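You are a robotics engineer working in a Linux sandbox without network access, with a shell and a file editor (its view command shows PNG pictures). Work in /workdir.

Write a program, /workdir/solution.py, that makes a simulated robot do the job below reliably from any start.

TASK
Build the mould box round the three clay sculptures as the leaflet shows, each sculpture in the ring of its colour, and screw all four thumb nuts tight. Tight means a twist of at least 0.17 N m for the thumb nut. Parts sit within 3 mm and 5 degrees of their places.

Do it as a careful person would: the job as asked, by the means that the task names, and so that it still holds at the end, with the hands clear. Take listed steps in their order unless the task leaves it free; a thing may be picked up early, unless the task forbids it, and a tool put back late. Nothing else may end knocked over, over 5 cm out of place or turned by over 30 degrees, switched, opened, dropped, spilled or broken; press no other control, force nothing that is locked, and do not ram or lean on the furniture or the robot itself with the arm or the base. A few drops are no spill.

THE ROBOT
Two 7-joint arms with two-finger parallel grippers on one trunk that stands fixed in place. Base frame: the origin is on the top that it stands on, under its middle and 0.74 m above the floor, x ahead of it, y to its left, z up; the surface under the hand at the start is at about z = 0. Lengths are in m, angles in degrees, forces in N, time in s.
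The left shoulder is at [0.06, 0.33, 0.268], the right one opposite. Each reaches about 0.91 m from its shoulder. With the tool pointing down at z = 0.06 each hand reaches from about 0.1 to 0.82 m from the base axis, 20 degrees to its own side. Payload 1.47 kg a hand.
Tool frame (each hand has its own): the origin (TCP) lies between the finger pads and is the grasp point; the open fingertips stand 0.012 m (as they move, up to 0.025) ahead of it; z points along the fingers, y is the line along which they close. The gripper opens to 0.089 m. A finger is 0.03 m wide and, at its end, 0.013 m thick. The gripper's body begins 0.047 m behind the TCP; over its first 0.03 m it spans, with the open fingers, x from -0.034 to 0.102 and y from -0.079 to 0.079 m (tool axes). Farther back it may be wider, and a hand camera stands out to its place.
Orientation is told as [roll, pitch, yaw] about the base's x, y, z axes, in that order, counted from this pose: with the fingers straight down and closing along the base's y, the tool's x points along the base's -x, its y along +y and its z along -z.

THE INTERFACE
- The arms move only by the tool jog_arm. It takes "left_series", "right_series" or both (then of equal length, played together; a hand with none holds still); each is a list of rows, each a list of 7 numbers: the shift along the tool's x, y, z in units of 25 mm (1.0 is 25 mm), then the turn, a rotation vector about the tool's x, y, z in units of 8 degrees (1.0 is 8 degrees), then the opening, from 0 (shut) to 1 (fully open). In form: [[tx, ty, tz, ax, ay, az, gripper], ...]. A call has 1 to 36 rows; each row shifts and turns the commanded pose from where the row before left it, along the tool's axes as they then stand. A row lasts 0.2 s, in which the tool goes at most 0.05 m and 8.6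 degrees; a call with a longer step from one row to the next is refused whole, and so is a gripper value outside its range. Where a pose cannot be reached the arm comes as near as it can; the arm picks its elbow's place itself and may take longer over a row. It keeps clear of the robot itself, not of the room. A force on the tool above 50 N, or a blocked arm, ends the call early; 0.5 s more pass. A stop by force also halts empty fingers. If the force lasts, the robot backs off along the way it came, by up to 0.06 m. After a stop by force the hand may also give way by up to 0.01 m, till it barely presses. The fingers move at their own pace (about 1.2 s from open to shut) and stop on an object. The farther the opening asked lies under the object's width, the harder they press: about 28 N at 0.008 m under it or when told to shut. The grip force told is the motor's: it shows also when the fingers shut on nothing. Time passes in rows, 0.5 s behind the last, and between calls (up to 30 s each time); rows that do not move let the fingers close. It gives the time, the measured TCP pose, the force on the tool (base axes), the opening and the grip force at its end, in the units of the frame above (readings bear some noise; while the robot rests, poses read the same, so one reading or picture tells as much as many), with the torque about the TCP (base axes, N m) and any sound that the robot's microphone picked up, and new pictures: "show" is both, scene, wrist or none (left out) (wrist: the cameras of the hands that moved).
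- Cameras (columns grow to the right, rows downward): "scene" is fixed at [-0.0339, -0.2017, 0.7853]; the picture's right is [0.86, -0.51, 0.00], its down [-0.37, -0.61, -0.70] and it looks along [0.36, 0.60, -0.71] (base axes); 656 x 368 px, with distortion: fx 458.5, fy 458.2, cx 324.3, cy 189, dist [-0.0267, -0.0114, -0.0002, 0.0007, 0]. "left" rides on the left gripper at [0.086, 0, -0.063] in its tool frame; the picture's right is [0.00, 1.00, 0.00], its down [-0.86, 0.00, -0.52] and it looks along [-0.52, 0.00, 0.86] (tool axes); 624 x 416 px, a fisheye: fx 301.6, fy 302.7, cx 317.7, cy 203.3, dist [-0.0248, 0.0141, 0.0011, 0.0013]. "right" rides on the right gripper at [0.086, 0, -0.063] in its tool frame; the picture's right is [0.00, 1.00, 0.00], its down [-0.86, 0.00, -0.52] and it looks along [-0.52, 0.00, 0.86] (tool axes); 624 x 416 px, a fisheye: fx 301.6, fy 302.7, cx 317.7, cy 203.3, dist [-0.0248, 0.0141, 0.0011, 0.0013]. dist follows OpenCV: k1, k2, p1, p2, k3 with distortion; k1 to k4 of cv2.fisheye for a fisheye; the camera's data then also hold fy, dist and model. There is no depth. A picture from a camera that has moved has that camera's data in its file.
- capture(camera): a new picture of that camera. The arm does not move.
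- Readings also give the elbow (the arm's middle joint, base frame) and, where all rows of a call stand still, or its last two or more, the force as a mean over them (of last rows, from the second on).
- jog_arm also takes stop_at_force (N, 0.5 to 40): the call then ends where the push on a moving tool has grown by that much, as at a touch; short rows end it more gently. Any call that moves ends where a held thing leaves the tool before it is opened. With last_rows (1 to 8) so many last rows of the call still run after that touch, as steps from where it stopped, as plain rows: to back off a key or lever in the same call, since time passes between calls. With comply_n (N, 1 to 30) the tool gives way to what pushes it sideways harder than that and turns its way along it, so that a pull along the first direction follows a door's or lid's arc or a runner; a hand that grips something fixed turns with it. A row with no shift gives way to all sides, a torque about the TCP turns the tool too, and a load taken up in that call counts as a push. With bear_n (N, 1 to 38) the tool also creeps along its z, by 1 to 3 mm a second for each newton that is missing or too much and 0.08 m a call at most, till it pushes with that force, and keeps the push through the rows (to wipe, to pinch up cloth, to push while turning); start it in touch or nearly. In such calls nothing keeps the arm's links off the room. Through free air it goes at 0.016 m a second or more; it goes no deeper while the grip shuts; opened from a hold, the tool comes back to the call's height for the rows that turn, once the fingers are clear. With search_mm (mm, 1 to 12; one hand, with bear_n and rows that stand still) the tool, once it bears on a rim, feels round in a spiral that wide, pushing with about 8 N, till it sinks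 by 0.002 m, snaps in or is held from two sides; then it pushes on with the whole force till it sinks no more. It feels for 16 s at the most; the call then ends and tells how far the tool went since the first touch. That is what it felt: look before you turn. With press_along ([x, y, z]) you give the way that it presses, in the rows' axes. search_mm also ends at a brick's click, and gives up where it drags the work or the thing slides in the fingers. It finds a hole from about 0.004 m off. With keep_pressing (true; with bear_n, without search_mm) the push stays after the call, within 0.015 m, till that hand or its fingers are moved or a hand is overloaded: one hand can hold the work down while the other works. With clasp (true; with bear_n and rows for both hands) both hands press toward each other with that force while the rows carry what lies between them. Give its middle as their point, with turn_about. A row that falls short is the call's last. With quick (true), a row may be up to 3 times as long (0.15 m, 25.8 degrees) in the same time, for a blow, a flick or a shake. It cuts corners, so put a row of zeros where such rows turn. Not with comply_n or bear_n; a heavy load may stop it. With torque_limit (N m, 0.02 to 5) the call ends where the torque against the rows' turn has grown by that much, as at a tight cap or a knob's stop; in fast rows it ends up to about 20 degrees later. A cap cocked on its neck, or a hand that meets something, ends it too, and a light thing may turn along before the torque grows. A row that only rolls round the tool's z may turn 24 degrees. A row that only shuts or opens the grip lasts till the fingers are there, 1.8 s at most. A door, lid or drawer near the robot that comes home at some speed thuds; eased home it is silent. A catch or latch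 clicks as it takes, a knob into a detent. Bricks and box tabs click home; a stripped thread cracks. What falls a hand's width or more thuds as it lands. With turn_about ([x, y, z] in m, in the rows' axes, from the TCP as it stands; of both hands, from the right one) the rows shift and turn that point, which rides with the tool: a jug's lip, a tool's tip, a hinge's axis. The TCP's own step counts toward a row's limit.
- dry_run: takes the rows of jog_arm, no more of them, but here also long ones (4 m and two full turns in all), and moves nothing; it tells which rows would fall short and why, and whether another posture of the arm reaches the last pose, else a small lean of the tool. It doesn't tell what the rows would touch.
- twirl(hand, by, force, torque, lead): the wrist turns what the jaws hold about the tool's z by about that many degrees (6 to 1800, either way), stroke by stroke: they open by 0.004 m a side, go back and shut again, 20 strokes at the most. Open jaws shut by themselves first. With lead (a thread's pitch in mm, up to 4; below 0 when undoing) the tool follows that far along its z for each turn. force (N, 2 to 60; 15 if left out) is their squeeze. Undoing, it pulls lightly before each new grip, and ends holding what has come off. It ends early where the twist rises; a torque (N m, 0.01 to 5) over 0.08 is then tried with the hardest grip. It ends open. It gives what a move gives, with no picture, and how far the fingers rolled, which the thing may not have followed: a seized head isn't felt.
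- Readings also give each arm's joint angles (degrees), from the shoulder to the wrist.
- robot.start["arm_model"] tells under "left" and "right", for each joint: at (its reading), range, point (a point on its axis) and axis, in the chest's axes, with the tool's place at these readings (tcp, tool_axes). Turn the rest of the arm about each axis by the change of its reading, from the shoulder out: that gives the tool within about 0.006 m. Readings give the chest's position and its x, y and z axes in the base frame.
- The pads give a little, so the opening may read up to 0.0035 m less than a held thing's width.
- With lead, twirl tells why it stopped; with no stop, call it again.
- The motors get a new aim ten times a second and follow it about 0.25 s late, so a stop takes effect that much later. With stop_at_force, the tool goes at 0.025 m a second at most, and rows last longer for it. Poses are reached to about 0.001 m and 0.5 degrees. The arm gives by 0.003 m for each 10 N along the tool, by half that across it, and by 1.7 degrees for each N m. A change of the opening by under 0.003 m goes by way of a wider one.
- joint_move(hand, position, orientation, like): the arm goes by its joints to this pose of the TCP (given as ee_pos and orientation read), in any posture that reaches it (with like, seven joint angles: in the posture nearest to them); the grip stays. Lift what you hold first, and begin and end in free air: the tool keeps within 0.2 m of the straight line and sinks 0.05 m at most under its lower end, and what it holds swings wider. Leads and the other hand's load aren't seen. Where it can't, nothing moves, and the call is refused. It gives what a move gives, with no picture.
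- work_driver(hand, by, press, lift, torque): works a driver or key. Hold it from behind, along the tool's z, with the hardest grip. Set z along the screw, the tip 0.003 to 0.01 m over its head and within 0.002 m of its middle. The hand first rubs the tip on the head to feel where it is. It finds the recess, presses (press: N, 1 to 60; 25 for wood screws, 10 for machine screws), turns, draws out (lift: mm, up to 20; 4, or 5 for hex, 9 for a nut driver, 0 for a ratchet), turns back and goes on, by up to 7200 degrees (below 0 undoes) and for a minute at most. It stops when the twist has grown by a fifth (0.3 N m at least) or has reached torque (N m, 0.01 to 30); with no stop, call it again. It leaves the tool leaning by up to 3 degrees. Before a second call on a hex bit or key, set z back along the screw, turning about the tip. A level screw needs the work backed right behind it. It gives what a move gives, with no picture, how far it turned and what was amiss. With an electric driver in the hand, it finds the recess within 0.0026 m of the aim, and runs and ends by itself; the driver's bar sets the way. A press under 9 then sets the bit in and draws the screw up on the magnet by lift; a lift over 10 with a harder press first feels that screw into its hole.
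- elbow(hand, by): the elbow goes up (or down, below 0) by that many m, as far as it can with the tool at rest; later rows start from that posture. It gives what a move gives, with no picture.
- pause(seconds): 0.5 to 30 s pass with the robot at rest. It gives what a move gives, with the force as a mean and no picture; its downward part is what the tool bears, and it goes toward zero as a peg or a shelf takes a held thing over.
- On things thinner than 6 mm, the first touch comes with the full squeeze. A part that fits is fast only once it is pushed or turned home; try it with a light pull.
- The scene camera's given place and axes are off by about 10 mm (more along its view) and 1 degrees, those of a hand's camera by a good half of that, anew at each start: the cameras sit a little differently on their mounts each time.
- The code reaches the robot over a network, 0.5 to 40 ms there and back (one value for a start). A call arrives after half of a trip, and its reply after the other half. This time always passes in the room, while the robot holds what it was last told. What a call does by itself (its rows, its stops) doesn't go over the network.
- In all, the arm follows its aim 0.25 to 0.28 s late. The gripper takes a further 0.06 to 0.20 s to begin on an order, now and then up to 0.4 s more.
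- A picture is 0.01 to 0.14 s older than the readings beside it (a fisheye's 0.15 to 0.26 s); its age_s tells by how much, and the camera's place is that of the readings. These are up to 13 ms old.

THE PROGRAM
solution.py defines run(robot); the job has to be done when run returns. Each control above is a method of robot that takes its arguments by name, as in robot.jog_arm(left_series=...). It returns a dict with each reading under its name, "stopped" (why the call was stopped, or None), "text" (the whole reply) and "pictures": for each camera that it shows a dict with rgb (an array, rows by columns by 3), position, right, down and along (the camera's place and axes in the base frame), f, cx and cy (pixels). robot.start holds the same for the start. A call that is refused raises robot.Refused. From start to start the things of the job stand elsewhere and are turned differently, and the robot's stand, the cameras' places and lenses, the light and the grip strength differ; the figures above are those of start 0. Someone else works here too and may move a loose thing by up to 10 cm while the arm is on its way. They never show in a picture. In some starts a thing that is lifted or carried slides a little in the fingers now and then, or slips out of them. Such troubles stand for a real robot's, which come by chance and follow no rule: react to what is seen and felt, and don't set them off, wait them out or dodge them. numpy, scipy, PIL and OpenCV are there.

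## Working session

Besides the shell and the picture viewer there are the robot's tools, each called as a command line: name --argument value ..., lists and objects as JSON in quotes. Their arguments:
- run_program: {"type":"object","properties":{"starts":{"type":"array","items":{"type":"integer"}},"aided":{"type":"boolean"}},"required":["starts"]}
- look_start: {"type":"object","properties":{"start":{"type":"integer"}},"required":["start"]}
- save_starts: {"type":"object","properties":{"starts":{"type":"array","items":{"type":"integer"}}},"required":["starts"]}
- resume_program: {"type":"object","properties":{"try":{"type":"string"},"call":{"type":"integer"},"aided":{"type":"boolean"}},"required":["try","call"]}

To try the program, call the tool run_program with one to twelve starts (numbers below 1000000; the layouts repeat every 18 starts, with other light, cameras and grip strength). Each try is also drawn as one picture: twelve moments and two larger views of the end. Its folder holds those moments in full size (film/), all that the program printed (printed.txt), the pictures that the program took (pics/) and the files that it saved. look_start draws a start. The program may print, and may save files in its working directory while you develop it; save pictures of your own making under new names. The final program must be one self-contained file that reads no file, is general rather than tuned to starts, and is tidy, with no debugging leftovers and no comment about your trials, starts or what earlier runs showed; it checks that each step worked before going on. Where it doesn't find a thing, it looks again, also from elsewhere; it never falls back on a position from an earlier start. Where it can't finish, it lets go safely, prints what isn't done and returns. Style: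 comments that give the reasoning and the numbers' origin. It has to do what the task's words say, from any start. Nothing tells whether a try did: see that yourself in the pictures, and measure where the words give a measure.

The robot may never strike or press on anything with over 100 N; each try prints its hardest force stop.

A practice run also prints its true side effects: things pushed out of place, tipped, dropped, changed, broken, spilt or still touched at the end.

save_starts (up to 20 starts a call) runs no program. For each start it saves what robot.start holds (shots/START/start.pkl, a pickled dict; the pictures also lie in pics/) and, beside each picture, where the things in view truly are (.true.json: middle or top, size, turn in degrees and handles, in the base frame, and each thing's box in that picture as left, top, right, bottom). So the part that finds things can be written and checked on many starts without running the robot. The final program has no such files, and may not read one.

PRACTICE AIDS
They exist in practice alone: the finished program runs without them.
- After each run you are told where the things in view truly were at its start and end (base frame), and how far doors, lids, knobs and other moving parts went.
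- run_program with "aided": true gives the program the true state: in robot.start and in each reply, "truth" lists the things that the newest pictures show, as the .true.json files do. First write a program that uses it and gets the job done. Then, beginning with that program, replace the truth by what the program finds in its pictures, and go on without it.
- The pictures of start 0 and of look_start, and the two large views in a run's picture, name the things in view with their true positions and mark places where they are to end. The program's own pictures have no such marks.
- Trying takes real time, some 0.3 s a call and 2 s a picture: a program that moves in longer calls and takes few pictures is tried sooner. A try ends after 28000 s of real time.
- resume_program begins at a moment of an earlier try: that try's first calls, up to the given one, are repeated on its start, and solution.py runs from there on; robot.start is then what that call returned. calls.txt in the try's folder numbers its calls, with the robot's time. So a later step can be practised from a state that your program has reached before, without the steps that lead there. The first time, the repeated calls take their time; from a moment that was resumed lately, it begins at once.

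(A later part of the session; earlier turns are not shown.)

```bash
cd /workdir/dev; cat src/a*.py src/b*.py
```

```text
import collections
import contextlib
import functools
import heapq
import itertools
import statistics

import cv2
import numpy as np
from scipy import fft, ndimage
from scipy.spatial.transform import Rotation

X, Y, Z = np.eye(3)


# ---------------------------------------------------------------- geometry

def turn(vector):
    """Rotation matrix of a rotation vector in degrees."""
    return cv2.Rodrigues(np.radians(np.asarray(vector, float)))[0]


def turn_vector(matrix):
    return Rotation.from_matrix(matrix).as_rotvec(degrees=True)


def pose(place=(0, 0, 0), yaw=0.0, axes=None):
    """4 x 4 pose from a place and either a yaw or a rotation matrix."""
    T = np.eye(4)
    T[:3, :3] = turn(yaw * Z) if axes is None else axes
    T[:3, 3] = place
    return T


def inverse(T):
    return pose(-T[:3, :3].T @ T[:3, 3], axes=T[:3, :3].T)


def apply(T, points):
    return np.asarray(points, float) @ T[:3, :3].T + T[:3, 3]


def shifted(T, by):
    return pose(T[:3, 3] + by, axes=T[:3, :3])


def yaw_of(T):
    return np.degrees(np.arctan2(T[1, 0], T[0, 0]))


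def wrap(angle, period=360):
    return (angle + period / 2) % period - period / 2


def norm(v):
    return np.sqrt(np.einsum("...i,...i", v, v))


def unit(v):
    return v / (norm(v)[..., None] + 1e-12)


def angle_between(a, b):
    return np.degrees(np.arccos(np.clip(unit(a) @ unit(b), -1, 1)))


def tilt_of(T):
    return angle_between(Z, T[:3, 2])


def pointing(axis):
    """The pose whose z is `axis` and whose x is level."""
    x = unit(np.cross(Z, axis) + 1e-6 * X)
    return pose(axes=np.c_[x, np.cross(axis, x), axis])


def directions(n):
    """n directions spread evenly over the sphere, by the golden angle."""
    z, a = np.linspace(1, -1, n), 2.39996 * np.arange(n)
    return np.c_[np.sqrt(1 - z * z) * np.cos(a), np.sqrt(1 - z * z) * np.sin(a), z]


def circle(radius, z, n=24, at=(0, 0)):
    a = np.linspace(0, 2 * np.pi, n, endpoint=False)
    return np.c_[at[0] + radius * np.cos(a), at[1] + radius * np.sin(a), np.full(n, z)]


def lathe(profile, n=24):
    """Points of a round body from its (radius, height) pairs."""
    return np.vstack([circle(r, z, n) for r, z in profile])


def corners(box, inset=(0, 0, 0)):
    """The eight corners of a box given as (low corner, high corner)."""
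    return np.array(list(itertools.product(*zip(np.add(box[0], inset), np.subtract(box[1], inset)))), float)


def along_loop(loop, spacing, shares=None):
    """Points about `spacing` apart on a closed polygon, with its direction at
    each. The sides get them by their lengths, or by the given shares."""
    sides = np.roll(loop, -1, axis=0) - loop
    shares = norm(sides) if shares is None else shares
    ends = np.cumsum(shares)
    n = int(np.clip(norm(sides).sum() / spacing, 24, 240))
    s = (np.arange(n) + 0.5) * ends[-1] / n
    i = np.searchsorted(ends, s)
    return loop[i] + sides[i] * (1 - (ends[i] - s) / shares[i])[:, None], unit(sides[i])


def silhouette(points, eye, spacing):
    """Outline of the convex body round `points` as seen from `eye`: points on
    it, and at each the outward direction square to the line of sight."""
    ahead = unit(points.mean(0) - eye)
    side = unit(np.cross(ahead, [0.31, 0.87, 0.38]))
    rays = points - eye
    flat = np.c_[rays @ side, rays @ np.cross(ahead, side)] / (rays @ ahead)[:, None]
    hull = cv2.convexHull(np.float32(flat * 1000), returnPoints=False).ravel()
    # Short sides get more than their share: the ends of a wall seen edge-on matter most.
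    on, way = along_loop(points[hull], spacing, np.sqrt(norm(np.roll(flat[hull], -1, axis=0) - flat[hull])))
    out = unit(np.cross(way, on - eye))
    return on, out * np.sign(np.sum(out * (on - points.mean(0))))


def crosses(box, start, ends, margin=0.0):
    """Which of the segments from `start` to `ends` pass through the box."""
    way = ends - start
    way = np.where(np.abs(way) < 1e-9, 1e-9, way)
    a = (np.array(box[0]) - margin - start) / way
    b = (np.array(box[1]) + margin - start) / way
    enter, leave = np.minimum(a, b).max(-1), np.maximum(a, b).min(-1)
    return (enter < leave) & (enter < 1) & (leave > 0)


def box_surface(box, spacing=2.5):
    low, high = np.array(box, float)
    lines = [np.linspace(a, b, int((b - a) / spacing) + 2) for a, b in zip(low, high)]
    grid = np.stack(np.meshgrid(*lines), -1).reshape(-1, 3)
    return grid[((grid == low) | (grid == high)).any(1)]


def lathe_surface(profile, spacing=2.5):
    """Points all over a round body, with its two ends closed."""
    line = np.array([(0, profile[0][1]), *profile, (0, profile[-1][1])], float)
    fine = [a + (b - a) * t for a, b in zip(line, line[1:])
            for t in np.linspace(0, 1, int(norm(b - a) / spacing) + 2)]
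    return np.vstack([circle(r, z, int(2 * np.pi * r / spacing) + 4) for r, z in fine])


# ---------------------------------------------------------------- the gripper

FULL_OPENING = 89.0
DOWN = np.diag([-1.0, 1.0, -1.0])      # tool axes at orientation zero
CAMERA_PLACE = np.array([86.0, 0, -63])
CAMERA_AXIS = unit(np.array([-0.52, 0, 0.86]))
# Boxes in the tool frame, measured from the side with the other hand's camera.
HAND_BODY = [((-27, -52, -150), (27, 52, -45)),         # motor housing
             ((-9, -85, -90), (9, 85, -44)),            # knuckles
             ((-58, -18, -120), (-27, 18, -75))]        # box on its back
HAND_CAMERA = ((27, -16, -125), (108, 16, -58))


def fingertip(opening):
    """How far the fingertips stand ahead of the TCP. They swing on 55 mm links,
    from 12 mm when open to 24.3 mm when shut."""
    return np.sqrt(55 ** 2 - (opening / 2 - 9) ** 2) - 30


def finger_boxes(opening, width=None):
    """Fingers and their links; with `width`, all they sweep in closing on it."""
    width = opening if width is None else width
    tip, boxes = fingertip(width), []
    for x, outer, z0, z1 in ((15.5, 14, tip - 50, tip), (14, 33, tip - 78, tip - 46)):
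        boxes.append(((-x, width / 2, z0), (x, opening / 2 + outer, z1)))
        boxes.append(((-x, -opening / 2 - outer, z0), (x, -width / 2, z1)))
    return boxes


@functools.lru_cache(maxsize=None)
def finger_points(opening, width):
    return np.vstack([box_surface(box, 5) for box in finger_boxes(opening, width)])


HAND_CORNERS = np.vstack([corners(box) for box in HAND_BODY + [HAND_CAMERA]])
HAND_POINTS = np.vstack([box_surface(box, 11) for box in HAND_BODY + [HAND_CAMERA]]
                        + [lathe_surface([(48, -290), (48, -150)], 16)])


# ---------------------------------------------------------------- the kit
# Sizes are the kit's own, measured with the calibrated hand camera. Each part's
# origin is the middle of its underside.

PLATE_TOP = 14.0
ROD_TOP = 114.0
ROD_RADIUS = 2.5
# Each rod with the turn that points its post's two grooves along the walls.
RODS = {(-78, -52): 0, (78, -52): 90, (78, 52): 180, (-78, 52): -90}
POST_TOP = PLATE_TOP + 80
FRAME_TOP = POST_TOP + 8
PEG_HEIGHT = 10.0
# Ring colour: its middle (where the peg is) and its radius.
RINGS = {"red": ((-38, 2), 23.35), "orange": ((16, -20), 15.33), "brown": ((42, 22), 15.33)}
RING_HEIGHT = 14.2
FUNNEL_HOLE, PIN_HOLE = (52, -26), (-52, 26)
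STEM = 20.0                # funnel and pin reach this far below the frame's top
THREAD = 4.5               # height above the frame at which a nut meets the thread
PITCH = 0.8                # M5
SLOT = 12.0                # depth of the rack's slots

# `tool` is the hand's pose in the part's frame, `opening` the gap it comes with.
Grasp = collections.namedtuple("Grasp", "tool width opening cost")


def pinches(middles, axes, width, reaches, play, cost=0.0):
    """Grasps that close along `axes` on a part `width` thick at `middles`, from
    every side, with the fingertips going `reaches` past that point. The first
    reach is the firmest; `play` is the gap left beside each finger."""
    grasps = []
    for middle, y, (rank, reach), angle in itertools.product(
            middles, axes, enumerate(reaches), np.arange(0, 360, 7.5)):
        z = turn(angle * y) @ (X if abs(y[2]) > 0.5 else -Z)
        tool = pose(middle + (reach - fingertip(width)) * z, axes=np.c_[np.cross(y, z), y, z])
        grasps.append(Grasp(tool, width, min(width + 2 * play, FULL_OPENING), cost + rank))
    return grasps


def round_pinches(height, width, reaches, play=8, cost=0.0):
    return pinches([(0, 0, height)], circle(1, 0, 24), width, reaches, play, cost)


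def rough_pinches(kind, T):
    """Grasps from any side on a part that lies at T, good only for moving it aside.
    Those with a corner of the pads let the hand lean further over a low part."""
    points, grasps = apply(T, kind.surface), []
    middle = points.mean(0)
    depth = np.clip(middle[2] - points[:, 2].min() - 3, 3, 10)
    for y in circle(1, 0, 48):
        along = (points - middle) @ y
        if np.ptp(along) < 75:
            grasps += pinches([middle + (along.min() + along.max()) / 2 * y], [y], round(np.ptp(along)),
                              [depth, 2], 5, 3)
    return [grasp._replace(tool=inverse(T) @ grasp.tool @ pose(x * X), cost=grasp.cost + abs(x) / 2)
            for grasp in grasps for x in (0, -9, 9)]


def half_turn(axis, height):
    """The pose that turns a part over about a level axis at this height."""
    return pose((0, 0, 2 * height), axes=turn(180 * unit(axis)))


def edge(points, way, eye):
    """Points of an edge running along `way`, and the direction across it."""
    return points, unit(np.cross(way, points - eye))


def rim(at, radius, z, eye, n):
    return edge(circle(radius, z, n, at), np.cross(Z, circle(1, 0, n)), eye)


class Kind:
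    """A sort of thing. `body` is the convex hull of what shows in its colour,
    a little inset for bevelled edges; `surface` is all of it, and `blocks` are
    boxes that hide what lies behind it."""

    same = [np.eye(4)]         # turns that leave it just as it was
    alike = [np.eye(4)]        # turns that leave only its outline as it was
    period = 360               # turn about its own z after which the outline repeats
    tilts = {}

    def __init__(self, name, colour, body, surface, grasps=(), blocks=None):
        self.name, self.colour, self.body, self.surface = name, colour, body, surface
        self.grasps = grasps
        self.blocks = blocks or [(surface.min(0), surface.max(0))]
        self.middle = (body.min(0) + body.max(0)) / 2
        self.size = norm(np.ptp(surface, axis=0))

    def outline(self, eye, spacing):
        return silhouette(self.body, eye, spacing)

    def features(self, eye, spacing):
        """What a picture from `eye` should show, as (cue, points, across)."""
        return [(self.colour, *self.outline(eye, spacing))]


class RoundKind(Kind):
    """`profile` is the main part, as (radius, height); it shows the kind's colour
    between the heights `coloured`. `foot` and `stalk` are narrower parts at its ends.
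    `tilts` has each tilt at which it comes to rest on a flat, and from how much
    further over it settles back there."""

    same = [pose(yaw=yaw) for yaw in range(0, 360, 15)]
    period = 0

    def __init__(self, name, colour, profile, grasps, tilts, coloured=(-1, 99), foot=(), stalk=(), bore=0):
        self.shape = np.array([*foot, *profile, *stalk])
        super().__init__(name, colour, lathe(profile), lathe_surface(self.shape), grasps)
        self.tilts, self.coloured, self.bore = tilts, coloured, bore
        self.ends = [(cue, lathe(end)) for cue, end in (("step", foot), ("stalk", stalk)) if end]

    def features(self, eye, spacing):
        on, out = self.outline(eye, spacing)
        plain = (on[:, 2] < self.coloured[0]) | (on[:, 2] > self.coloured[1])
        found = [(self.colour, on[~plain], out[~plain]), ("step", on[plain], out[plain])]
        found += [(cue, *silhouette(end, eye, spacing)) for cue, end in self.ends]
        for z, side in zip(self.shape[[0, -1], 1], (-1, 1)):
            if self.bore and side * unit(eye - z * Z)[2] > 0.5:
                found.append(("step", *rim((0, 0), self.bore, z, eye, 12)))
        shown = [self.shows(points, eye) for _, points, _ in found]
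        return [(cue, points[these], out[these]) for (cue, points, out), these in zip(found, shown)]

    def shows(self, points, eye):
        """Which of its own points the part does not hide."""
        rays = points[:, None] + unit(eye - points)[:, None] * np.arange(2, self.size, 2)[:, None]
        radius = np.interp(rays[..., 2], self.shape[:, 1], self.shape[:, 0], 0, 0)
        return (norm(rays[..., :2]) > radius - 0.5).all(1)


class PostKind(Kind):
    """A post has a groove, 5.4 wide and 5 deep, in its +x and its +y face."""

    same = [np.eye(4), half_turn(X + Y, 40)]
    alike = [pose(yaw=yaw) for yaw in (0, 90, 180, 270)]
    period = 90

    def __init__(self):
        box, axes = ((-11, -11, 0), (11, 11, 80)), [X, Y, -X, -Y]
        grasps = (pinches([(0, 0, 64)], axes, 22, [14, 8, 3], 7)
                  + pinches([(0, 0, z) for z in (48, 32, 16)], axes, 22, [8, 3], 7, 3))
        super().__init__("corner post", "dark", corners(box, (0.2, 0.2, 0.35)), box_surface(box), grasps)

    def features(self, eye, spacing):
        found = super().features(eye, spacing)
        ends = [z for z, faces in ((0, eye[2] < -20), (80, eye[2] > 100)) if faces]
        for out, side in ((X, Y), (Y, X)):
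            lips = [11 * out + s * side for s in (-2.7, 2.7)]
            if unit(eye - self.middle - 11 * out) @ out > 0.35:
                points = np.array([lip + z * Z for lip in lips for z in range(8, 80, 8)])
                found.append(("step", *edge(points, Z, eye)))
            for z in ends:
                flanks = np.array([lip - depth * out + z * Z for lip in lips for depth in (1.5, 2.5, 3.5)])
                floor = np.array([6 * out + s * side + z * Z for s in (-1.5, 0, 1.5)])
                found += [("step", *edge(flanks, out, eye)), ("step", *edge(floor, side, eye))]
        return found


class WallKind(Kind):
    """Walls are pinched by their faces; one that lies flat, across its edges."""

    same = [np.eye(4), pose(yaw=180), half_turn(X, 40), half_turn(Y, 40)]
    period = 180

    def __init__(self, name, colour, length):
        box, faces, end = ((-length / 2, -2.5, 0), (length / 2, 2.5, 80)), [Y, -Y], length / 2 - 14
        grasps = pinches([(0, 0, 70)], faces, 5, [12], 8)
        grasps += pinches([(x, 0, z) for x in (-24, 24) for z in (70, 10)] + [(0, 0, 10)], faces, 5, [12], 8, 3)
        grasps += pinches([(x, 0, z) for x in (-end, end) for z in (66, 14)], faces, 5, [10], 8, 6)
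        grasps += pinches([(x, 0, 40) for x in (-end, 0, end)], [Z, -Z], 80, [4, 1.5, -0.5], 8, 8)
        super().__init__(name, colour, corners(box, (0.6, 0.08, 0.2)), box_surface(box), grasps)


class FrameKind(Kind):
    """The clamp frame also shows the edges of its window and of its holes."""

    alike = [np.eye(4), pose(yaw=180)]
    period = 180
    WINDOW = np.array([(-66, -40), (-66, 14), (-40, 14), (-40, 40),
                       (66, 40), (66, -14), (38, -14), (38, -40)], float)
    HOLES = {FUNNEL_HOLE: 6.0, PIN_HOLE: 3.5, **{rod: 3.3 for rod in RODS}}

    def __init__(self):
        bars = [((-90, -64, 0), (90, -40, 8)), ((-90, 40, 0), (90, 64, 8)),
                ((-90, -40, 0), (-66, 40, 8)), ((66, -40, 0), (90, 40, 8)),
                ((-66, 14, 0), (-40, 40, 8)), ((38, -40, 0), (66, -14, 8))]
        grasps = pinches([(0, 52, 4), (0, -52, 4)], [Y, -Y], 24, [6, 2], 9)
        grasps += pinches([(78, 13, 4), (-78, -13, 4)], [X, -X], 24, [6, 2], 9, 5)
        super().__init__("clamp frame", "pink", corners(((-90, -64, 0), (90, 64, 8))),
                         np.vstack([box_surface(bar) for bar in bars]), grasps, bars)

    def outline(self, eye, spacing):
        outer, outer_out = silhouette(self.body, eye, spacing)
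        on, way = along_loop(np.c_[self.WINDOW, np.zeros(8)], spacing)
        out = np.cross(way, Z)
        # A window side that faces the eye ends at its far edge, others at the near one.
        on[:, 2] = 8 * ((np.sum(out * (eye - on), axis=1) > 0) != (eye[2] > 4))
        return np.vstack([outer, on]), np.vstack([outer_out, out])

    def features(self, eye, spacing):
        return super().features(eye, spacing) + [
            ("step", *rim(at, radius, 8 * (eye[2] > 4), eye, 8 if at in RODS else 32))
            for at, radius in self.HOLES.items()]


class BaseKind(Kind):
    """The base shows its plate's upper edge, the rods and the rings."""

    alike = [np.eye(4), pose(yaw=180)]
    period = 180
    EDGE = np.array([(-1, -1, 0), (1, -1, 0), (1, 1, 0), (-1, 1, 0)]) * (103, 76.85, 0)

    def __init__(self):
        plate = ((-103, -77, 0), (103, 77, PLATE_TOP))
        rods = [((x - 2.5, y - 2.5, PLATE_TOP), (x + 2.5, y + 2.5, ROD_TOP)) for x, y in RODS]
        pegs = [((x - 3, y - 3, PLATE_TOP), (x + 3, y + 3, PLATE_TOP + PEG_HEIGHT))
                for (x, y), _ in RINGS.values()]
        super().__init__("base", "steel", corners(plate),
                         np.vstack([box_surface(box) for box in [plate] + rods + pegs]), blocks=[plate])

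    def outline(self, eye, spacing):
        on, way = along_loop(self.EDGE, spacing)
        out = np.cross(way, Z)
        # The edge is chamfered, so it shows lower on the sides that face away.
        on[:, 2] = PLATE_TOP - np.where(np.sum(out * (eye - on), axis=1) > 0, 0.25, 1.2)
        return on, out

    def features(self, eye, spacing):
        on, out = self.outline(eye, spacing)
        rods = np.array([(x, y, z) for x, y in RODS for z in np.arange(ROD_TOP - 2, 25, -4)])
        return ([("step", *edge(on, np.cross(Z, out), eye)), ("rod", *edge(rods, Z, eye))]
                + [("ring", *rim(at, radius, RING_HEIGHT, eye, 32)) for at, radius in RINGS.values()])


class StandKind(Kind):
    """A wooden stand. It is found by the parts that it `holds`, as (kind, pose)."""

    def __init__(self, name, boxes, holds):
        surface = np.vstack([box_surface(box) for box in boxes])
        super().__init__(name, None, surface, surface, blocks=boxes)
        self.holds = holds

    def features(self, eye, spacing):
        return []


BASE, FRAME, POST = BaseKind(), FrameKind(), PostKind()
SHORT_WALL = WallKind("short wall", "amber", 91)
LONG_WALL = WallKind("long wall", "blue", 143)
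ACORN = RoundKind("acorn", "tan",
                  [(10.5, 0.5), (13.2, 4.5), (13.8, 11), (13.1, 17), (12.4, 22), (10.5, 27), (8.4, 31.2),
                   (4.4, 35), (0.5, 37.7)], round_pinches(12, 27.5, [9, 6, 3]), {0: 15, 97: 30}, coloured=(15, 99))
PUMPKIN = RoundKind("pumpkin", "orange",
                    [(9.5, 0.4), (13.4, 4), (15.9, 8), (16.7, 14), (15.1, 20), (11.4, 24), (8, 25.2)],
                    round_pinches(14, 33.5, [10, 7, 4]), {0: 24, 90: 15, 136: 0}, stalk=[(2.6, 26.2), (2.5, 33)])
COTTAGE = RoundKind("cottage", "red", [(26.1, 31.4), (25.7, 36), (24.1, 42), (19, 48), (9, 55)],
                    round_pinches(33, 51, [13, 8]), {0: 24, 80: 20, 180: 0}, foot=[(20, 0), (20.5, 8), (19, 20), (16, 31)])
NUT = RoundKind("thumb nut", "yellow", [(11.8, 4.7), (12, 6), (12, 12.6), (11.5, 14)],
                round_pinches(9.5, 24.5, [7.5, 4.5, 2], 7) + round_pinches(6.5, 24.5, [2.5], 7, 4),
                {0: 30, 42: 15, 90: 15, 180: 0}, foot=[(6.5, 0), (6.5, 4.6)], bore=2.4)
FUNNEL = RoundKind("funnel", "yellow", [(7.9, 18.8), (13, 31), (17.8, 41.2), (18.2, 48), (18.4, 54.1)],
                   round_pinches(50, 39, [11, 6]) + round_pinches(5, 10.6, [4], 8, 6),
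                   {76: 30, 180: 0}, foot=[(5.3, 0), (5.3, 18.7)])
PIN = RoundKind("depth pin", "green", [(6.8, 20), (7.7, 21.5), (7.8, 36), (6.2, 38.1)],
                round_pinches(29, 16, [8, 4, 1]), {90: 30, 180: 0}, coloured=(0, 37), foot=[(2, 0), (2.9, 1.2), (2.9, 19.9)])

TRAY = StandKind("tray", [((-100, -90, 0), (100, 90, 8)), ((-50, -80, 8), (-20, -50, 30)), ((32, -78, 8), (58, -52, 30))],
                 [(POST, pose((x, 65, 8))) for x in (-78, -26, 26, 78)]
                 + [(NUT, pose((x, 2, 8))) for x in (-84, -27, 30, 87)]
                 + [(FUNNEL, pose((-34.5, -64.5, 12))), (PIN, pose((45.5, -64.5, 12)))])
RACK = StandKind("rack", [((-86, -79, 0), (86, 79, 17))],
                 [(kind, pose((0, y, 5))) for kind, y in
                  ((SHORT_WALL, -63), (SHORT_WALL, -21), (LONG_WALL, 21), (LONG_WALL, 63))])
TRESTLE = StandKind("trestle", [((-34, -66, 0), (-22, 66, 14)), ((22, -66, 0), (34, 66, 14))],
                    [(FRAME, pose((0, 0, 14)))])
# The robot's own: one under each shoulder and one under the scene camera.
COLUMN = Kind("column", None, *[lathe_surface([(72, 340)], 1.5)] * 2, blocks=[((-60, -60, 0), (60, 60, 340))])
```

```bash
cd /workdir/dev; cat src/c*.py
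```

```text
# ---------------------------------------------------------------- pictures

def ramp(value, low, high):
    return np.clip((value - low) / (high - low), 0, 1)


# How much a pixel is of each colour, from a = log(R/G), b = log(B/G) and
# v = log(R), all relative to the table top. The limits lie midway between each
# part and what it may be seen against (table 0, 0; wood 0.16, -0.25).
COLOURS = {
    "steel": lambda a, b, v: ramp(b - a, 0.035, 0.085) * ramp(b - a, 0.3, 0.2) * ramp(v, -1.1, -0.8),
    "pink": lambda a, b, v: ramp(a, 0.2, 0.42) * ramp(b, 0.1, 0.24),
    "red": lambda a, b, v: ramp(a, 0.3, 0.6) * ramp(b, -0.4, -0.2) * ramp(b, 0.25, 0.1),
    "orange": lambda a, b, v: ramp(a, 0.3, 0.46) * ramp(b, -0.2, -0.4),
    "tan": lambda a, b, v: (ramp(a, 0.1, 0.2) * ramp(a, 0.46, 0.36)
                            * ramp(b, -0.22, -0.38) * ramp(b, -0.95, -0.7)),
    "amber": lambda a, b, v: ramp(a, 0.19, 0.32) * ramp(b, 0.1, 0.0) * ramp(b + a, -0.5, -0.25),
    "blue": lambda a, b, v: ramp(b - a, 0.17, 0.33) * ramp(b, 0.08, 0.18) * ramp(a, 0.0, -0.08),
    "green": lambda a, b, v: ramp(a, -0.2, -0.5) * ramp(b, -0.1, -0.3),
    "stalk": lambda a, b, v: ramp(a, 0.1, -0.12) * ramp(b, -0.08, -0.25),
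    "yellow": lambda a, b, v: ramp(b, -0.5, -0.85) * ramp(a + 0.1 * b, 0.42, 0.3) * ramp(a, -0.1, 0.05),
    "dark": lambda a, b, v: ramp(v, -0.6, -1.0) * ramp(b - a, -0.3, -0.12) * ramp(b - a, 0.5, 0.3),
    "bare": lambda a, b, v: ramp(np.hypot(a, b), 0.11, 0.07) * ramp(v, -0.6, -0.4),
}


class View:
    """One picture of a hand camera, with the hand as it stood."""

    def __init__(self, picture, mount, tool, opening):
        self.rgb = picture["rgb"].astype(np.float32)
        u, _, vt = np.linalg.svd(np.array([picture[k] for k in ("right", "down", "along")]).T)
        self.given = pose(np.array(picture["position"]) * 1000, axes=u @ vt)
        self.focal = np.array([picture["f"], picture["fy"]])
        self.centre = np.array([picture["cx"], picture["cy"]])
        self.lens = np.array(picture["dist"])
        self.tool, self.opening = tool, opening
        self.remount(mount)
        self.maps = {}

    def remount(self, mount):
        """Applies the correction for how the camera really sits on the hand."""
        self.camera = self.given @ mount
        self.eye = self.camera[:3, 3]

    def project(self, points):
        q = (points - self.eye) @ self.camera[:3, :3]
        r = np.hypot(q[..., 0], q[..., 1]) + 1e-9
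        t = np.arctan2(r, q[..., 2])
        t2, k = t * t, self.lens
        bent = t * (1 + t2 * (k[0] + t2 * (k[1] + t2 * (k[2] + t2 * k[3]))))
        return q[..., :2] * (bent / r)[..., None] * self.focal + self.centre

    def pixel_size(self, point):
        return norm(point - self.eye) / self.focal[0]

    @staticmethod
    def sample(image, uv):
        """Image values at any array of pixel places; 0 outside the picture."""
        flat = uv.reshape(-1, 2).astype(np.float32)
        padded = np.zeros((len(flat) // 1024 + 1, 1024, 2), np.float32)
        padded.reshape(-1, 2)[:len(flat)] = flat
        values = cv2.remap(image, padded, None, cv2.INTER_LINEAR)
        return values.reshape(-1, *image.shape[2:])[:len(flat)].reshape(uv.shape[:-1] + image.shape[2:])

    def cover(self, mask, points, grow):
        """Blanks in `mask` what the convex body round the points covers."""
        hull = cv2.convexHull(np.int32(np.round(self.project(points))))
        cv2.fillConvexPoly(mask, hull, 0)
        cv2.polylines(mask, [hull], True, 0, 2 * grow + 1)

    def open(self):
        """1 where the picture shows the room, 0 at its rim and on the fingers."""
        mask = np.zeros(self.rgb.shape[:2], np.float32)
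        # The fisheye's black corners begin 330 px from the middle.
        cv2.circle(mask, np.int32(self.centre).tolist(), 315, 1, -1)
        mask[:4] = mask[-4:] = mask[:, :4] = mask[:, -4:] = 0
        for box in finger_boxes(self.opening):
            self.cover(mask, apply(self.tool, box_surface(box, 10)), 2)
        return mask

    def clear(self, points, hiders=()):
        """Which points are in plain sight and not behind a (kind, pose) hider."""
        free = self.sample(self.open, self.project(points)) > 0.99
        # Stop 3 mm short, so that a thing is not hidden by what it rests on.
        ends = points + 3 * unit(self.eye - points)
        for kind, where in hiders:
            back = inverse(where)
            eye, own = apply(back, self.eye), apply(back, ends)
            for box in kind.blocks:
                free &= ~crosses(box, eye, own, 1.0)
        return free

    def chroma(self):
        """a, b and v of COLOURS. The table's colour is the commonest pale one
        where the table must be; it lies near (0.02, -0.1) in every light."""
        logs = np.log(cv2.GaussianBlur(self.rgb, (0, 0), 0.6) + 1)
        spots = np.mgrid[0:520:8, -700:800:8, 0:1].reshape(3, -1).T.astype(float)
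        seen = self.sample(logs, self.project(spots[self.clear(spots)]))
        tint = seen[:, ::2] - seen[:, 1:2]
        pale = (norm(tint - (0.02, -0.1)) < 0.17) & (seen[:, 1] > np.log(70))
        white, level = np.array([0.02, -0.1]), np.log(140)
        if pale.sum() > 30:
            tint, levels = tint[pale], seen[pale, 1]
            trial = tint[::len(tint) // 200 + 1]
            white = trial[(norm(trial[:, None] - tint) < 0.025).sum(1).argmax()]
            near = norm(tint - white) < 0.03
            white, level = tint[near].mean(0), np.median(levels[near])
        red, green, blue = np.moveaxis(logs, -1, 0)
        return red - green - white[0], blue - green - white[1], red - level - white[0]

    def colour(self, name):
        if name not in self.maps:
            self.maps[name] = COLOURS[name](*self.chroma).astype(np.float32)
        return self.maps[name]

    def measure(self, cue, points, outward, reach):
        """Looks up to `reach` px to both sides of each point for its cue.
        Returns where it is, the direction looked along, and whether found."""
        uv = self.project(points)
        across = unit(self.project(points + 0.2 * outward) - uv)
        s = np.arange(-reach - 8, reach + 8.01, 0.5)
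        line = uv[:, None] + s[:, None] * across[:, None]
        rgb = self.sample(self.rgb, line)
        rows, near = np.arange(len(uv)), np.abs(s) <= reach
        slope = np.gradient(rgb, axis=1)
        if cue == "ring":
            # A thin line that is darker than the steel in blue.
            blue = rgb[..., 2]
            beside = np.minimum(np.roll(blue, 7, 1), np.roll(blue, -7, 1))
            fine = 1 - blue / (beside + 1)
            score, least = fine, 0.1
        elif cue == "rod":
            # Two steps one rod's width apart, of whatever shade.
            half = (ROD_RADIUS / self.pixel_size(points) * 2)[:, None]
            index = np.arange(len(s), dtype=np.float32)
            steps = norm(slope).astype(np.float32)
            sides = [self.sample(steps, np.stack(np.broadcast_arrays(index + h, rows[:, None]), -1))
                     for h in (-half, half)]
            score = fine = np.sqrt(sides[0] * sides[1])
            least = 2.0
        elif cue == "step":
            score = fine = norm(slope)
            least = 2.0
        else:
            share = self.sample(self.colour(cue), line)
            score = sum(np.roll(share, k, 1) - np.roll(share, -k, 1) for k in range(2, 6)) / 4
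            least = 0.35
        best = np.argmax(np.where(near, score * (1 - 0.3 * np.abs(s) / reach), -9), axis=1)
        if cue in COLOURS:
            # The colour's limit is biased by blur; the steepest change is not.
            change = unit(rgb[rows, best + 5] - rgb[rows, best - 5])
            fine = np.sum(slope * change[:, None], axis=-1)
        fine = np.where(np.abs(s - s[best, None]) <= 2, fine, 0)
        weight = np.maximum(fine - 0.55 * fine.max(1, keepdims=True), 0) + 1e-9 * (s == s[best, None])
        offset = (weight * s).sum(1) / weight.sum(1)
        return uv + offset[:, None] * across, across, score[rows, best] > least


# ---------------------------------------------------------------- finding things
# A group is a list of (kind, pose within the group) that moves as one.

# Spreads (mm along, degrees about the base's axes) that a fit may use.
ON_TABLE = (20, 20, 0, 0, 0, 20)
ANYHOW = (20, 20, 20, 20, 20, 20)

# `support` is the share of the visible points that agree with the pose.
Fit = collections.namedtuple("Fit", "pose support points")


def alone(kind):
    return [(kind, np.eye(4))]


def nudged(T, change, axes, pivot):
    """T shifted by change[:3] and turned by change[3:] about `pivot`, both in `axes`."""
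    spin = turn(axes @ change[3:])
    return pose(pivot + axes @ change[:3] + spin @ (T[:3, 3] - pivot), axes=spin @ T[:3, :3])


class Sighting:
    """Where one picture shows the features of a group that is about at T."""

    def __init__(self, view, group, T, hiders, reach):
        placed = [(kind, T @ offset) for kind, offset in group]
        own, seen, across, by_colour = [np.zeros((0, 3))], [np.zeros((0, 2))], [np.zeros((0, 2))], []
        self.view, self.visible, self.coloured = view, 0, 0
        # Close up, the parts' own roughness (0.55 mm) is more than a pixel.
        self.grain = max(1, 0.55 / view.pixel_size(apply(T, group[0][0].middle)))
        for i, (kind, where) in enumerate(placed):
            features = kind.features(apply(inverse(where), view.eye), 3 * view.pixel_size(where[:3, 3]))
            features = [feature for feature in features if len(feature[1])]
            if not features:
                continue
            cues = np.concatenate([[cue] * len(points) for cue, points, _ in features])
            points = apply(where, np.vstack([feature[1] for feature in features]))
            outward = np.vstack([feature[2] for feature in features]) @ where[:3, :3].T
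            clear = view.clear(points, [*hiders, *placed[:i], *placed[i + 1:]])
            self.visible += clear.sum()
            for cue in np.unique(cues[clear]):
                these = clear & (cues == cue)
                uv, way, found = view.measure(cue, points[these], outward[these], reach * self.grain)
                own.append(apply(inverse(T), points[these][found]))
                seen.append(uv[found])
                across.append(way[found])
                by_colour += [cue in COLOURS] * found.sum()
                self.coloured += (cue in COLOURS) * these.sum()
        self.own, self.seen, self.across = map(np.concatenate, (own, seen, across))
        self.by_colour = np.array(by_colour, bool)
        # The points of one thing share a bias of about 0.3 grains, so they count for 12 at most.
        self.weights = np.full(len(self.own), min(1, 12 * len(group) / (len(self.own) + 1e-9)))

    def misses(self, T):
        """How many grains each feature would be off with the group at T."""
        return np.sum((self.view.project(apply(T, self.own)) - self.seen) * self.across, axis=1) / self.grain


def robust_solve(misses, weights, x, spread, scale):
    """Gauss-Newton from x with Cauchy weights and a Gaussian prior round zero."""
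    x, spread = np.array(x, float), np.array(spread, float)
    free = np.flatnonzero(spread)
    prior = 1 / spread[free] ** 2
    for _ in range(6 if len(free) else 0):
        r = misses(x)
        J = np.array([(misses(x + 0.01 * np.eye(len(x))[i]) - r) / 0.01 for i in free]).T
        w = weights / (1 + (r / scale) ** 2)
        x[free] -= np.linalg.solve(J.T @ (J * w[:, None]) + np.diag(prior), J.T @ (w * r) + prior * x[free])
    return x


def fit(views, group, T, hiders=(), spread=ON_TABLE, reaches=(6, 3, 2), about=None, change=(0,) * 6):
    """Moves the pose T until the group's features lie on what the pictures
    show. `about` is the frame in which the spreads hold, `change` a first guess."""
    about = pose(apply(T, group[0][0].middle)) if about is None else about
    moved = functools.partial(nudged, T, axes=about[:3, :3], pivot=about[:3, 3])
    for reach in reaches:
        sightings = [Sighting(view, group, moved(np.array(change)), hiders, reach) for view in views]
        visible = sum(s.visible for s in sightings)
        if sum(len(s.own) for s in sightings) < 12:
            return Fit(T, 0.0, visible)

        def misses(change):
            return np.concatenate([s.misses(moved(change)) for s in sightings])

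        change = robust_solve(misses, np.concatenate([s.weights for s in sightings]), change, spread, reach / 4)
    agree = [np.abs(s.misses(moved(change))) < 1.2 for s in sightings]
    # A wrong pose can look right from one side, so most pictures have to agree;
    # and there are steps of brightness everywhere, so the colours have to agree too.
    shares = [these.sum() / s.visible for these, s in zip(agree, sightings) if s.visible >= 20]
    coloured = sum(these[s.by_colour].sum() + 1 for these, s in zip(agree, sightings))
    support = min(sum(these.sum() for these in agree) / visible, statistics.median_low(shares or [1]),
                  coloured / sum(s.coloured + 1 for s in sightings) + 0.15)
    return Fit(moved(change), support, visible)


def best_of(fits, doubt=lambda T: 0):
    """The best supported fit; one seen at only a few points counts for less."""
    return max(fits, key=lambda f: f.support * f.points / (f.points + 20) - doubt(f.pose),
               default=Fit(np.eye(4), 0.0, 0))


def calibrate(views, T):
    """Finds how the camera really sits on the hand, together with the base's
    pose, from pictures taken with the hand turned different ways."""
    def mount(x):
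        return pose(x[:3], axes=turn(x[3:6]))

    def base(x):
        return nudged(T, np.r_[x[6:8], 0, 0, 0, x[8]], np.eye(3), T[:3, 3])

    def misses(x):
        for view in views:
            view.remount(mount(x))
        return np.concatenate([s.misses(base(x)) for s in sightings])

    # At first each picture is off in its own way, so each gets its own fit.
    group = alone(BASE)
    firsts = [fit([view], group, T, spread=(10, 10, 10, 1, 1, 3), reaches=(16, 10, 6, 3)) for view in views]
    sightings = [Sighting(view, group, first.pose, (), 2) for view, first in zip(views, firsts) if first.support > 0.5]
    if len(sightings) < 3:
        return np.eye(4), Fit(T, 0.0, 0)
    x = np.zeros(9)
    for scale in (8, 1, 0.5):
        x = robust_solve(misses, 0.1, x, (8, 8, 8, 1, 1, 1, 20, 20, 10), scale)
        misses(x)
        sightings = [Sighting(view, group, base(x), (), 3) for view in views]
    return mount(x), fit(views, group, base(x), reaches=(2,))


class Table:
    """The pictures laid over a grid of the table, at any height."""

    CELL = 3.0
    SPOTS = np.moveaxis(np.mgrid[-105:645:CELL, -450:900:CELL, 0:1], 0, -1)[:, :, 0]

    def __init__(self, views):
        self.views = views

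    def layer(self, colour, z, masks=None):
        """How much of the colour the pictures agree on at each spot. Only what
        really is at this height falls on the same spot in all of them."""
        total, count = 0, 0
        for view, mask in zip(self.views, masks or [view.open for view in self.views]):
            uv = view.project(self.SPOTS + z * Z)
            seen = view.sample(mask, uv)
            total, count = total + seen * view.sample(view.colour(colour), uv), count + seen
        return np.float32(total / np.maximum(count, min(2, len(self.views))))

    def search(self, group, most=4):
        """Upright poses at which each member's outline from above has its
        colour inside and not outside, best first."""
        members = [(kind, offset) for kind, offset in group if kind.colour]
        marks = collections.defaultdict(list)
        for kind, offset in members:
            on, out = kind.outline(1e5 * Z, 3)
            key = kind.colour, round(np.median(apply(offset, on)[:, 2]))
            for gap, weight in ((-2.5, 1), (6, -0.8)):
                marks[key].append(np.c_[apply(offset, on + gap * out), np.full(len(on), weight / len(on))])
        layers = [(np.vstack(parts), fft.rfft2(self.layer(*key))) for key, parts in marks.items()]
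        shape = self.SPOTS.shape[:2]
        best, best_yaw = np.zeros(shape), np.zeros(shape)
        for yaw in range(0, (group[0][0].period or 1) if len(group) == 1 else 360, 3):
            spectrum = 0
            for points, layer in layers:
                stencil = np.zeros(shape, np.float32)
                cells = np.round(apply(pose(yaw=yaw), points[:, :3])[:, :2] / self.CELL).astype(int)
                np.add.at(stencil, tuple(-cells.T), points[:, 3] / len(members))
                spectrum = spectrum + layer * fft.rfft2(stencil)
            score = fft.irfft2(spectrum, shape)
            best_yaw[score > best] = yaw
            best = np.maximum(best, score)
        poses = []
        while len(poses) < most and best.max() > 0.15:
            cell = np.unravel_index(best.argmax(), shape)
            poses.append(pose(self.SPOTS[cell], best_yaw[cell]))
            best[norm(self.SPOTS - self.SPOTS[cell]) < 20] = 0
        return poses

    def lumps(self, kind, known):
        """Middles of the lumps of this kind's colour, at any height, that none
        of the `known` (kind, pose) accounts for."""
        masks = [view.open.copy() for view in self.views]
        for (view, mask), (other, where) in itertools.product(zip(self.views, masks), known):
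            if other.colour == kind.colour:
                view.cover(mask, apply(where, other.surface[::9]), 2)
        heights = np.arange(2, 130, 4)
        solid = np.array([self.layer(kind.colour, z, masks) for z in heights]) > 0.45
        # Pictures in which something else is in the way have no say.
        level, row, column = np.nonzero(solid)
        points = self.SPOTS[row, column] + heights[level, None] * Z
        total, count = np.zeros(len(points)), np.zeros(len(points))
        for view, mask in zip(self.views, masks):
            uv = view.project(points)
            seen = view.clear(points, known) * view.sample(mask, uv)
            total, count = total + seen * view.sample(view.colour(kind.colour), uv), count + seen
        solid[level, row, column] = total > 0.75 * np.maximum(count, 2)
        labels = ndimage.label(solid, np.ones((3, 3, 3)))[0][level, row, column]
        sizes = np.bincount(labels, minlength=1)
        return [points[labels == i].mean(0) for i in np.flatnonzero(sizes >= kind.size / 3) if i]


def outline_score(views, kind, T):
    """How well the outline has the kind's colour inside and another outside."""
    scores = []
    for view in views:
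        on, out = kind.outline(apply(inverse(T), view.eye), kind.size / 10)
        inner, outer = (view.project(apply(T, on + gap * out)) for gap in (-2, 2 + kind.size / 30))
        colour = view.colour(kind.colour)
        match = view.sample(colour, inner) * (1 - 0.8 * view.sample(colour, outer))
        scores.append(match[view.sample(view.open, inner) > 0.99])
    scores = np.concatenate(scores)
    return scores.sum() / (len(scores) + 10)


def fits_anyhow(views, kind, middle, floor, known):
    """Likely poses of a part that lies anyhow round `middle`, on something about
    `floor` high. Every attitude is tried, and the likeliest are fitted."""
    near = sorted(views, key=lambda view: -view.clear(middle + circle(15, 0), known).sum() / norm(view.eye - middle))

    def placed(T):
        """A trial in this attitude, and the same set down on the floor."""
        T = shifted(T, middle - apply(T, kind.middle))
        return T, shifted(T, (floor - apply(T, kind.surface[::5])[:, 2].min()) * Z)

    def likeliest(trials, count, spread):
        trials = sorted(trials, key=lambda T: -outline_score(near[:3], kind, T))[:count]
        fits = [fit(near[:4], alone(kind), T, known, spread, (12, 8, 5, 3)) for T in trials]
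        return sorted(fits, key=lambda f: -f.support)

    trials = []
    for axis, yaw in itertools.product([*directions(60), *circle(1, 0, 18)], range(0, kind.period or 1, 15)):
        T, resting = placed(pointing(axis) @ pose(yaw=yaw))
        trials += [T, resting] if abs(resting[2, 3] - T[2, 3]) < 20 else [T]
    turns = [A @ B for A in kind.alike for B in (np.eye(4), half_turn(X, kind.middle[2]))]
    fits = [fit(views, alone(kind), f.pose @ A, known, ANYHOW, (4, 3, 2))
            for f in likeliest(trials, 16, ANYHOW)[:3] for A in turns]
    for tilt in kind.tilts:
        yaws = range(0, 360 if tilt % 180 else 1, 20)
        best = likeliest([placed(pose(yaw=yaw) @ pose(axes=turn(tilt * X)))[1] for yaw in yaws], 18, ON_TABLE)[0]
        fits.append(fit(views, alone(kind), best.pose, known, ON_TABLE, (4, 3, 2)))
    return fits


def fit_held(view, kind, T, hiders):
    """Fits a part in the fingers that was at T. Between the pads it can only
    swing, or slide down; it is taken to have done so if that fits clearly better."""
    y = view.tool[:3, 1]
    x = unit(np.cross(y, Z))
    pads = pose(apply(view.tool, (fingertip(view.opening) - 9) * Z), axes=np.c_[x, y, np.cross(x, y)])
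    group, loose = alone(kind), (1, 0.3, 8, 0.5, 10, 0.5)
    firm = fit([view], group, T, hiders, (0.7, 0.3, 0.7, 0.3, 0.3, 0.3), (4, 3, 2), pads)
    rough = [fit([view], group, T, hiders, loose, (8, 5), pads, (0, 0, -drop, 0, swing, 0))
             for drop in (0, 6, 14, 22) for swing in (0, -7, 7, -16, 16, -26, 26)]
    likely = rough[:1] + sorted(rough, key=lambda f: -f.support)[:3]
    slid = [fit([view], group, f.pose, hiders, loose, (3, 2), pads) for f in likely]

    def doubt(P):
        moved = norm(apply(P, kind.body) - apply(firm.pose, kind.body)).max()
        return min(moved, 1) * 0.04 + min(moved, 25) * 0.003

    return best_of([firm, *slid], doubt)
```

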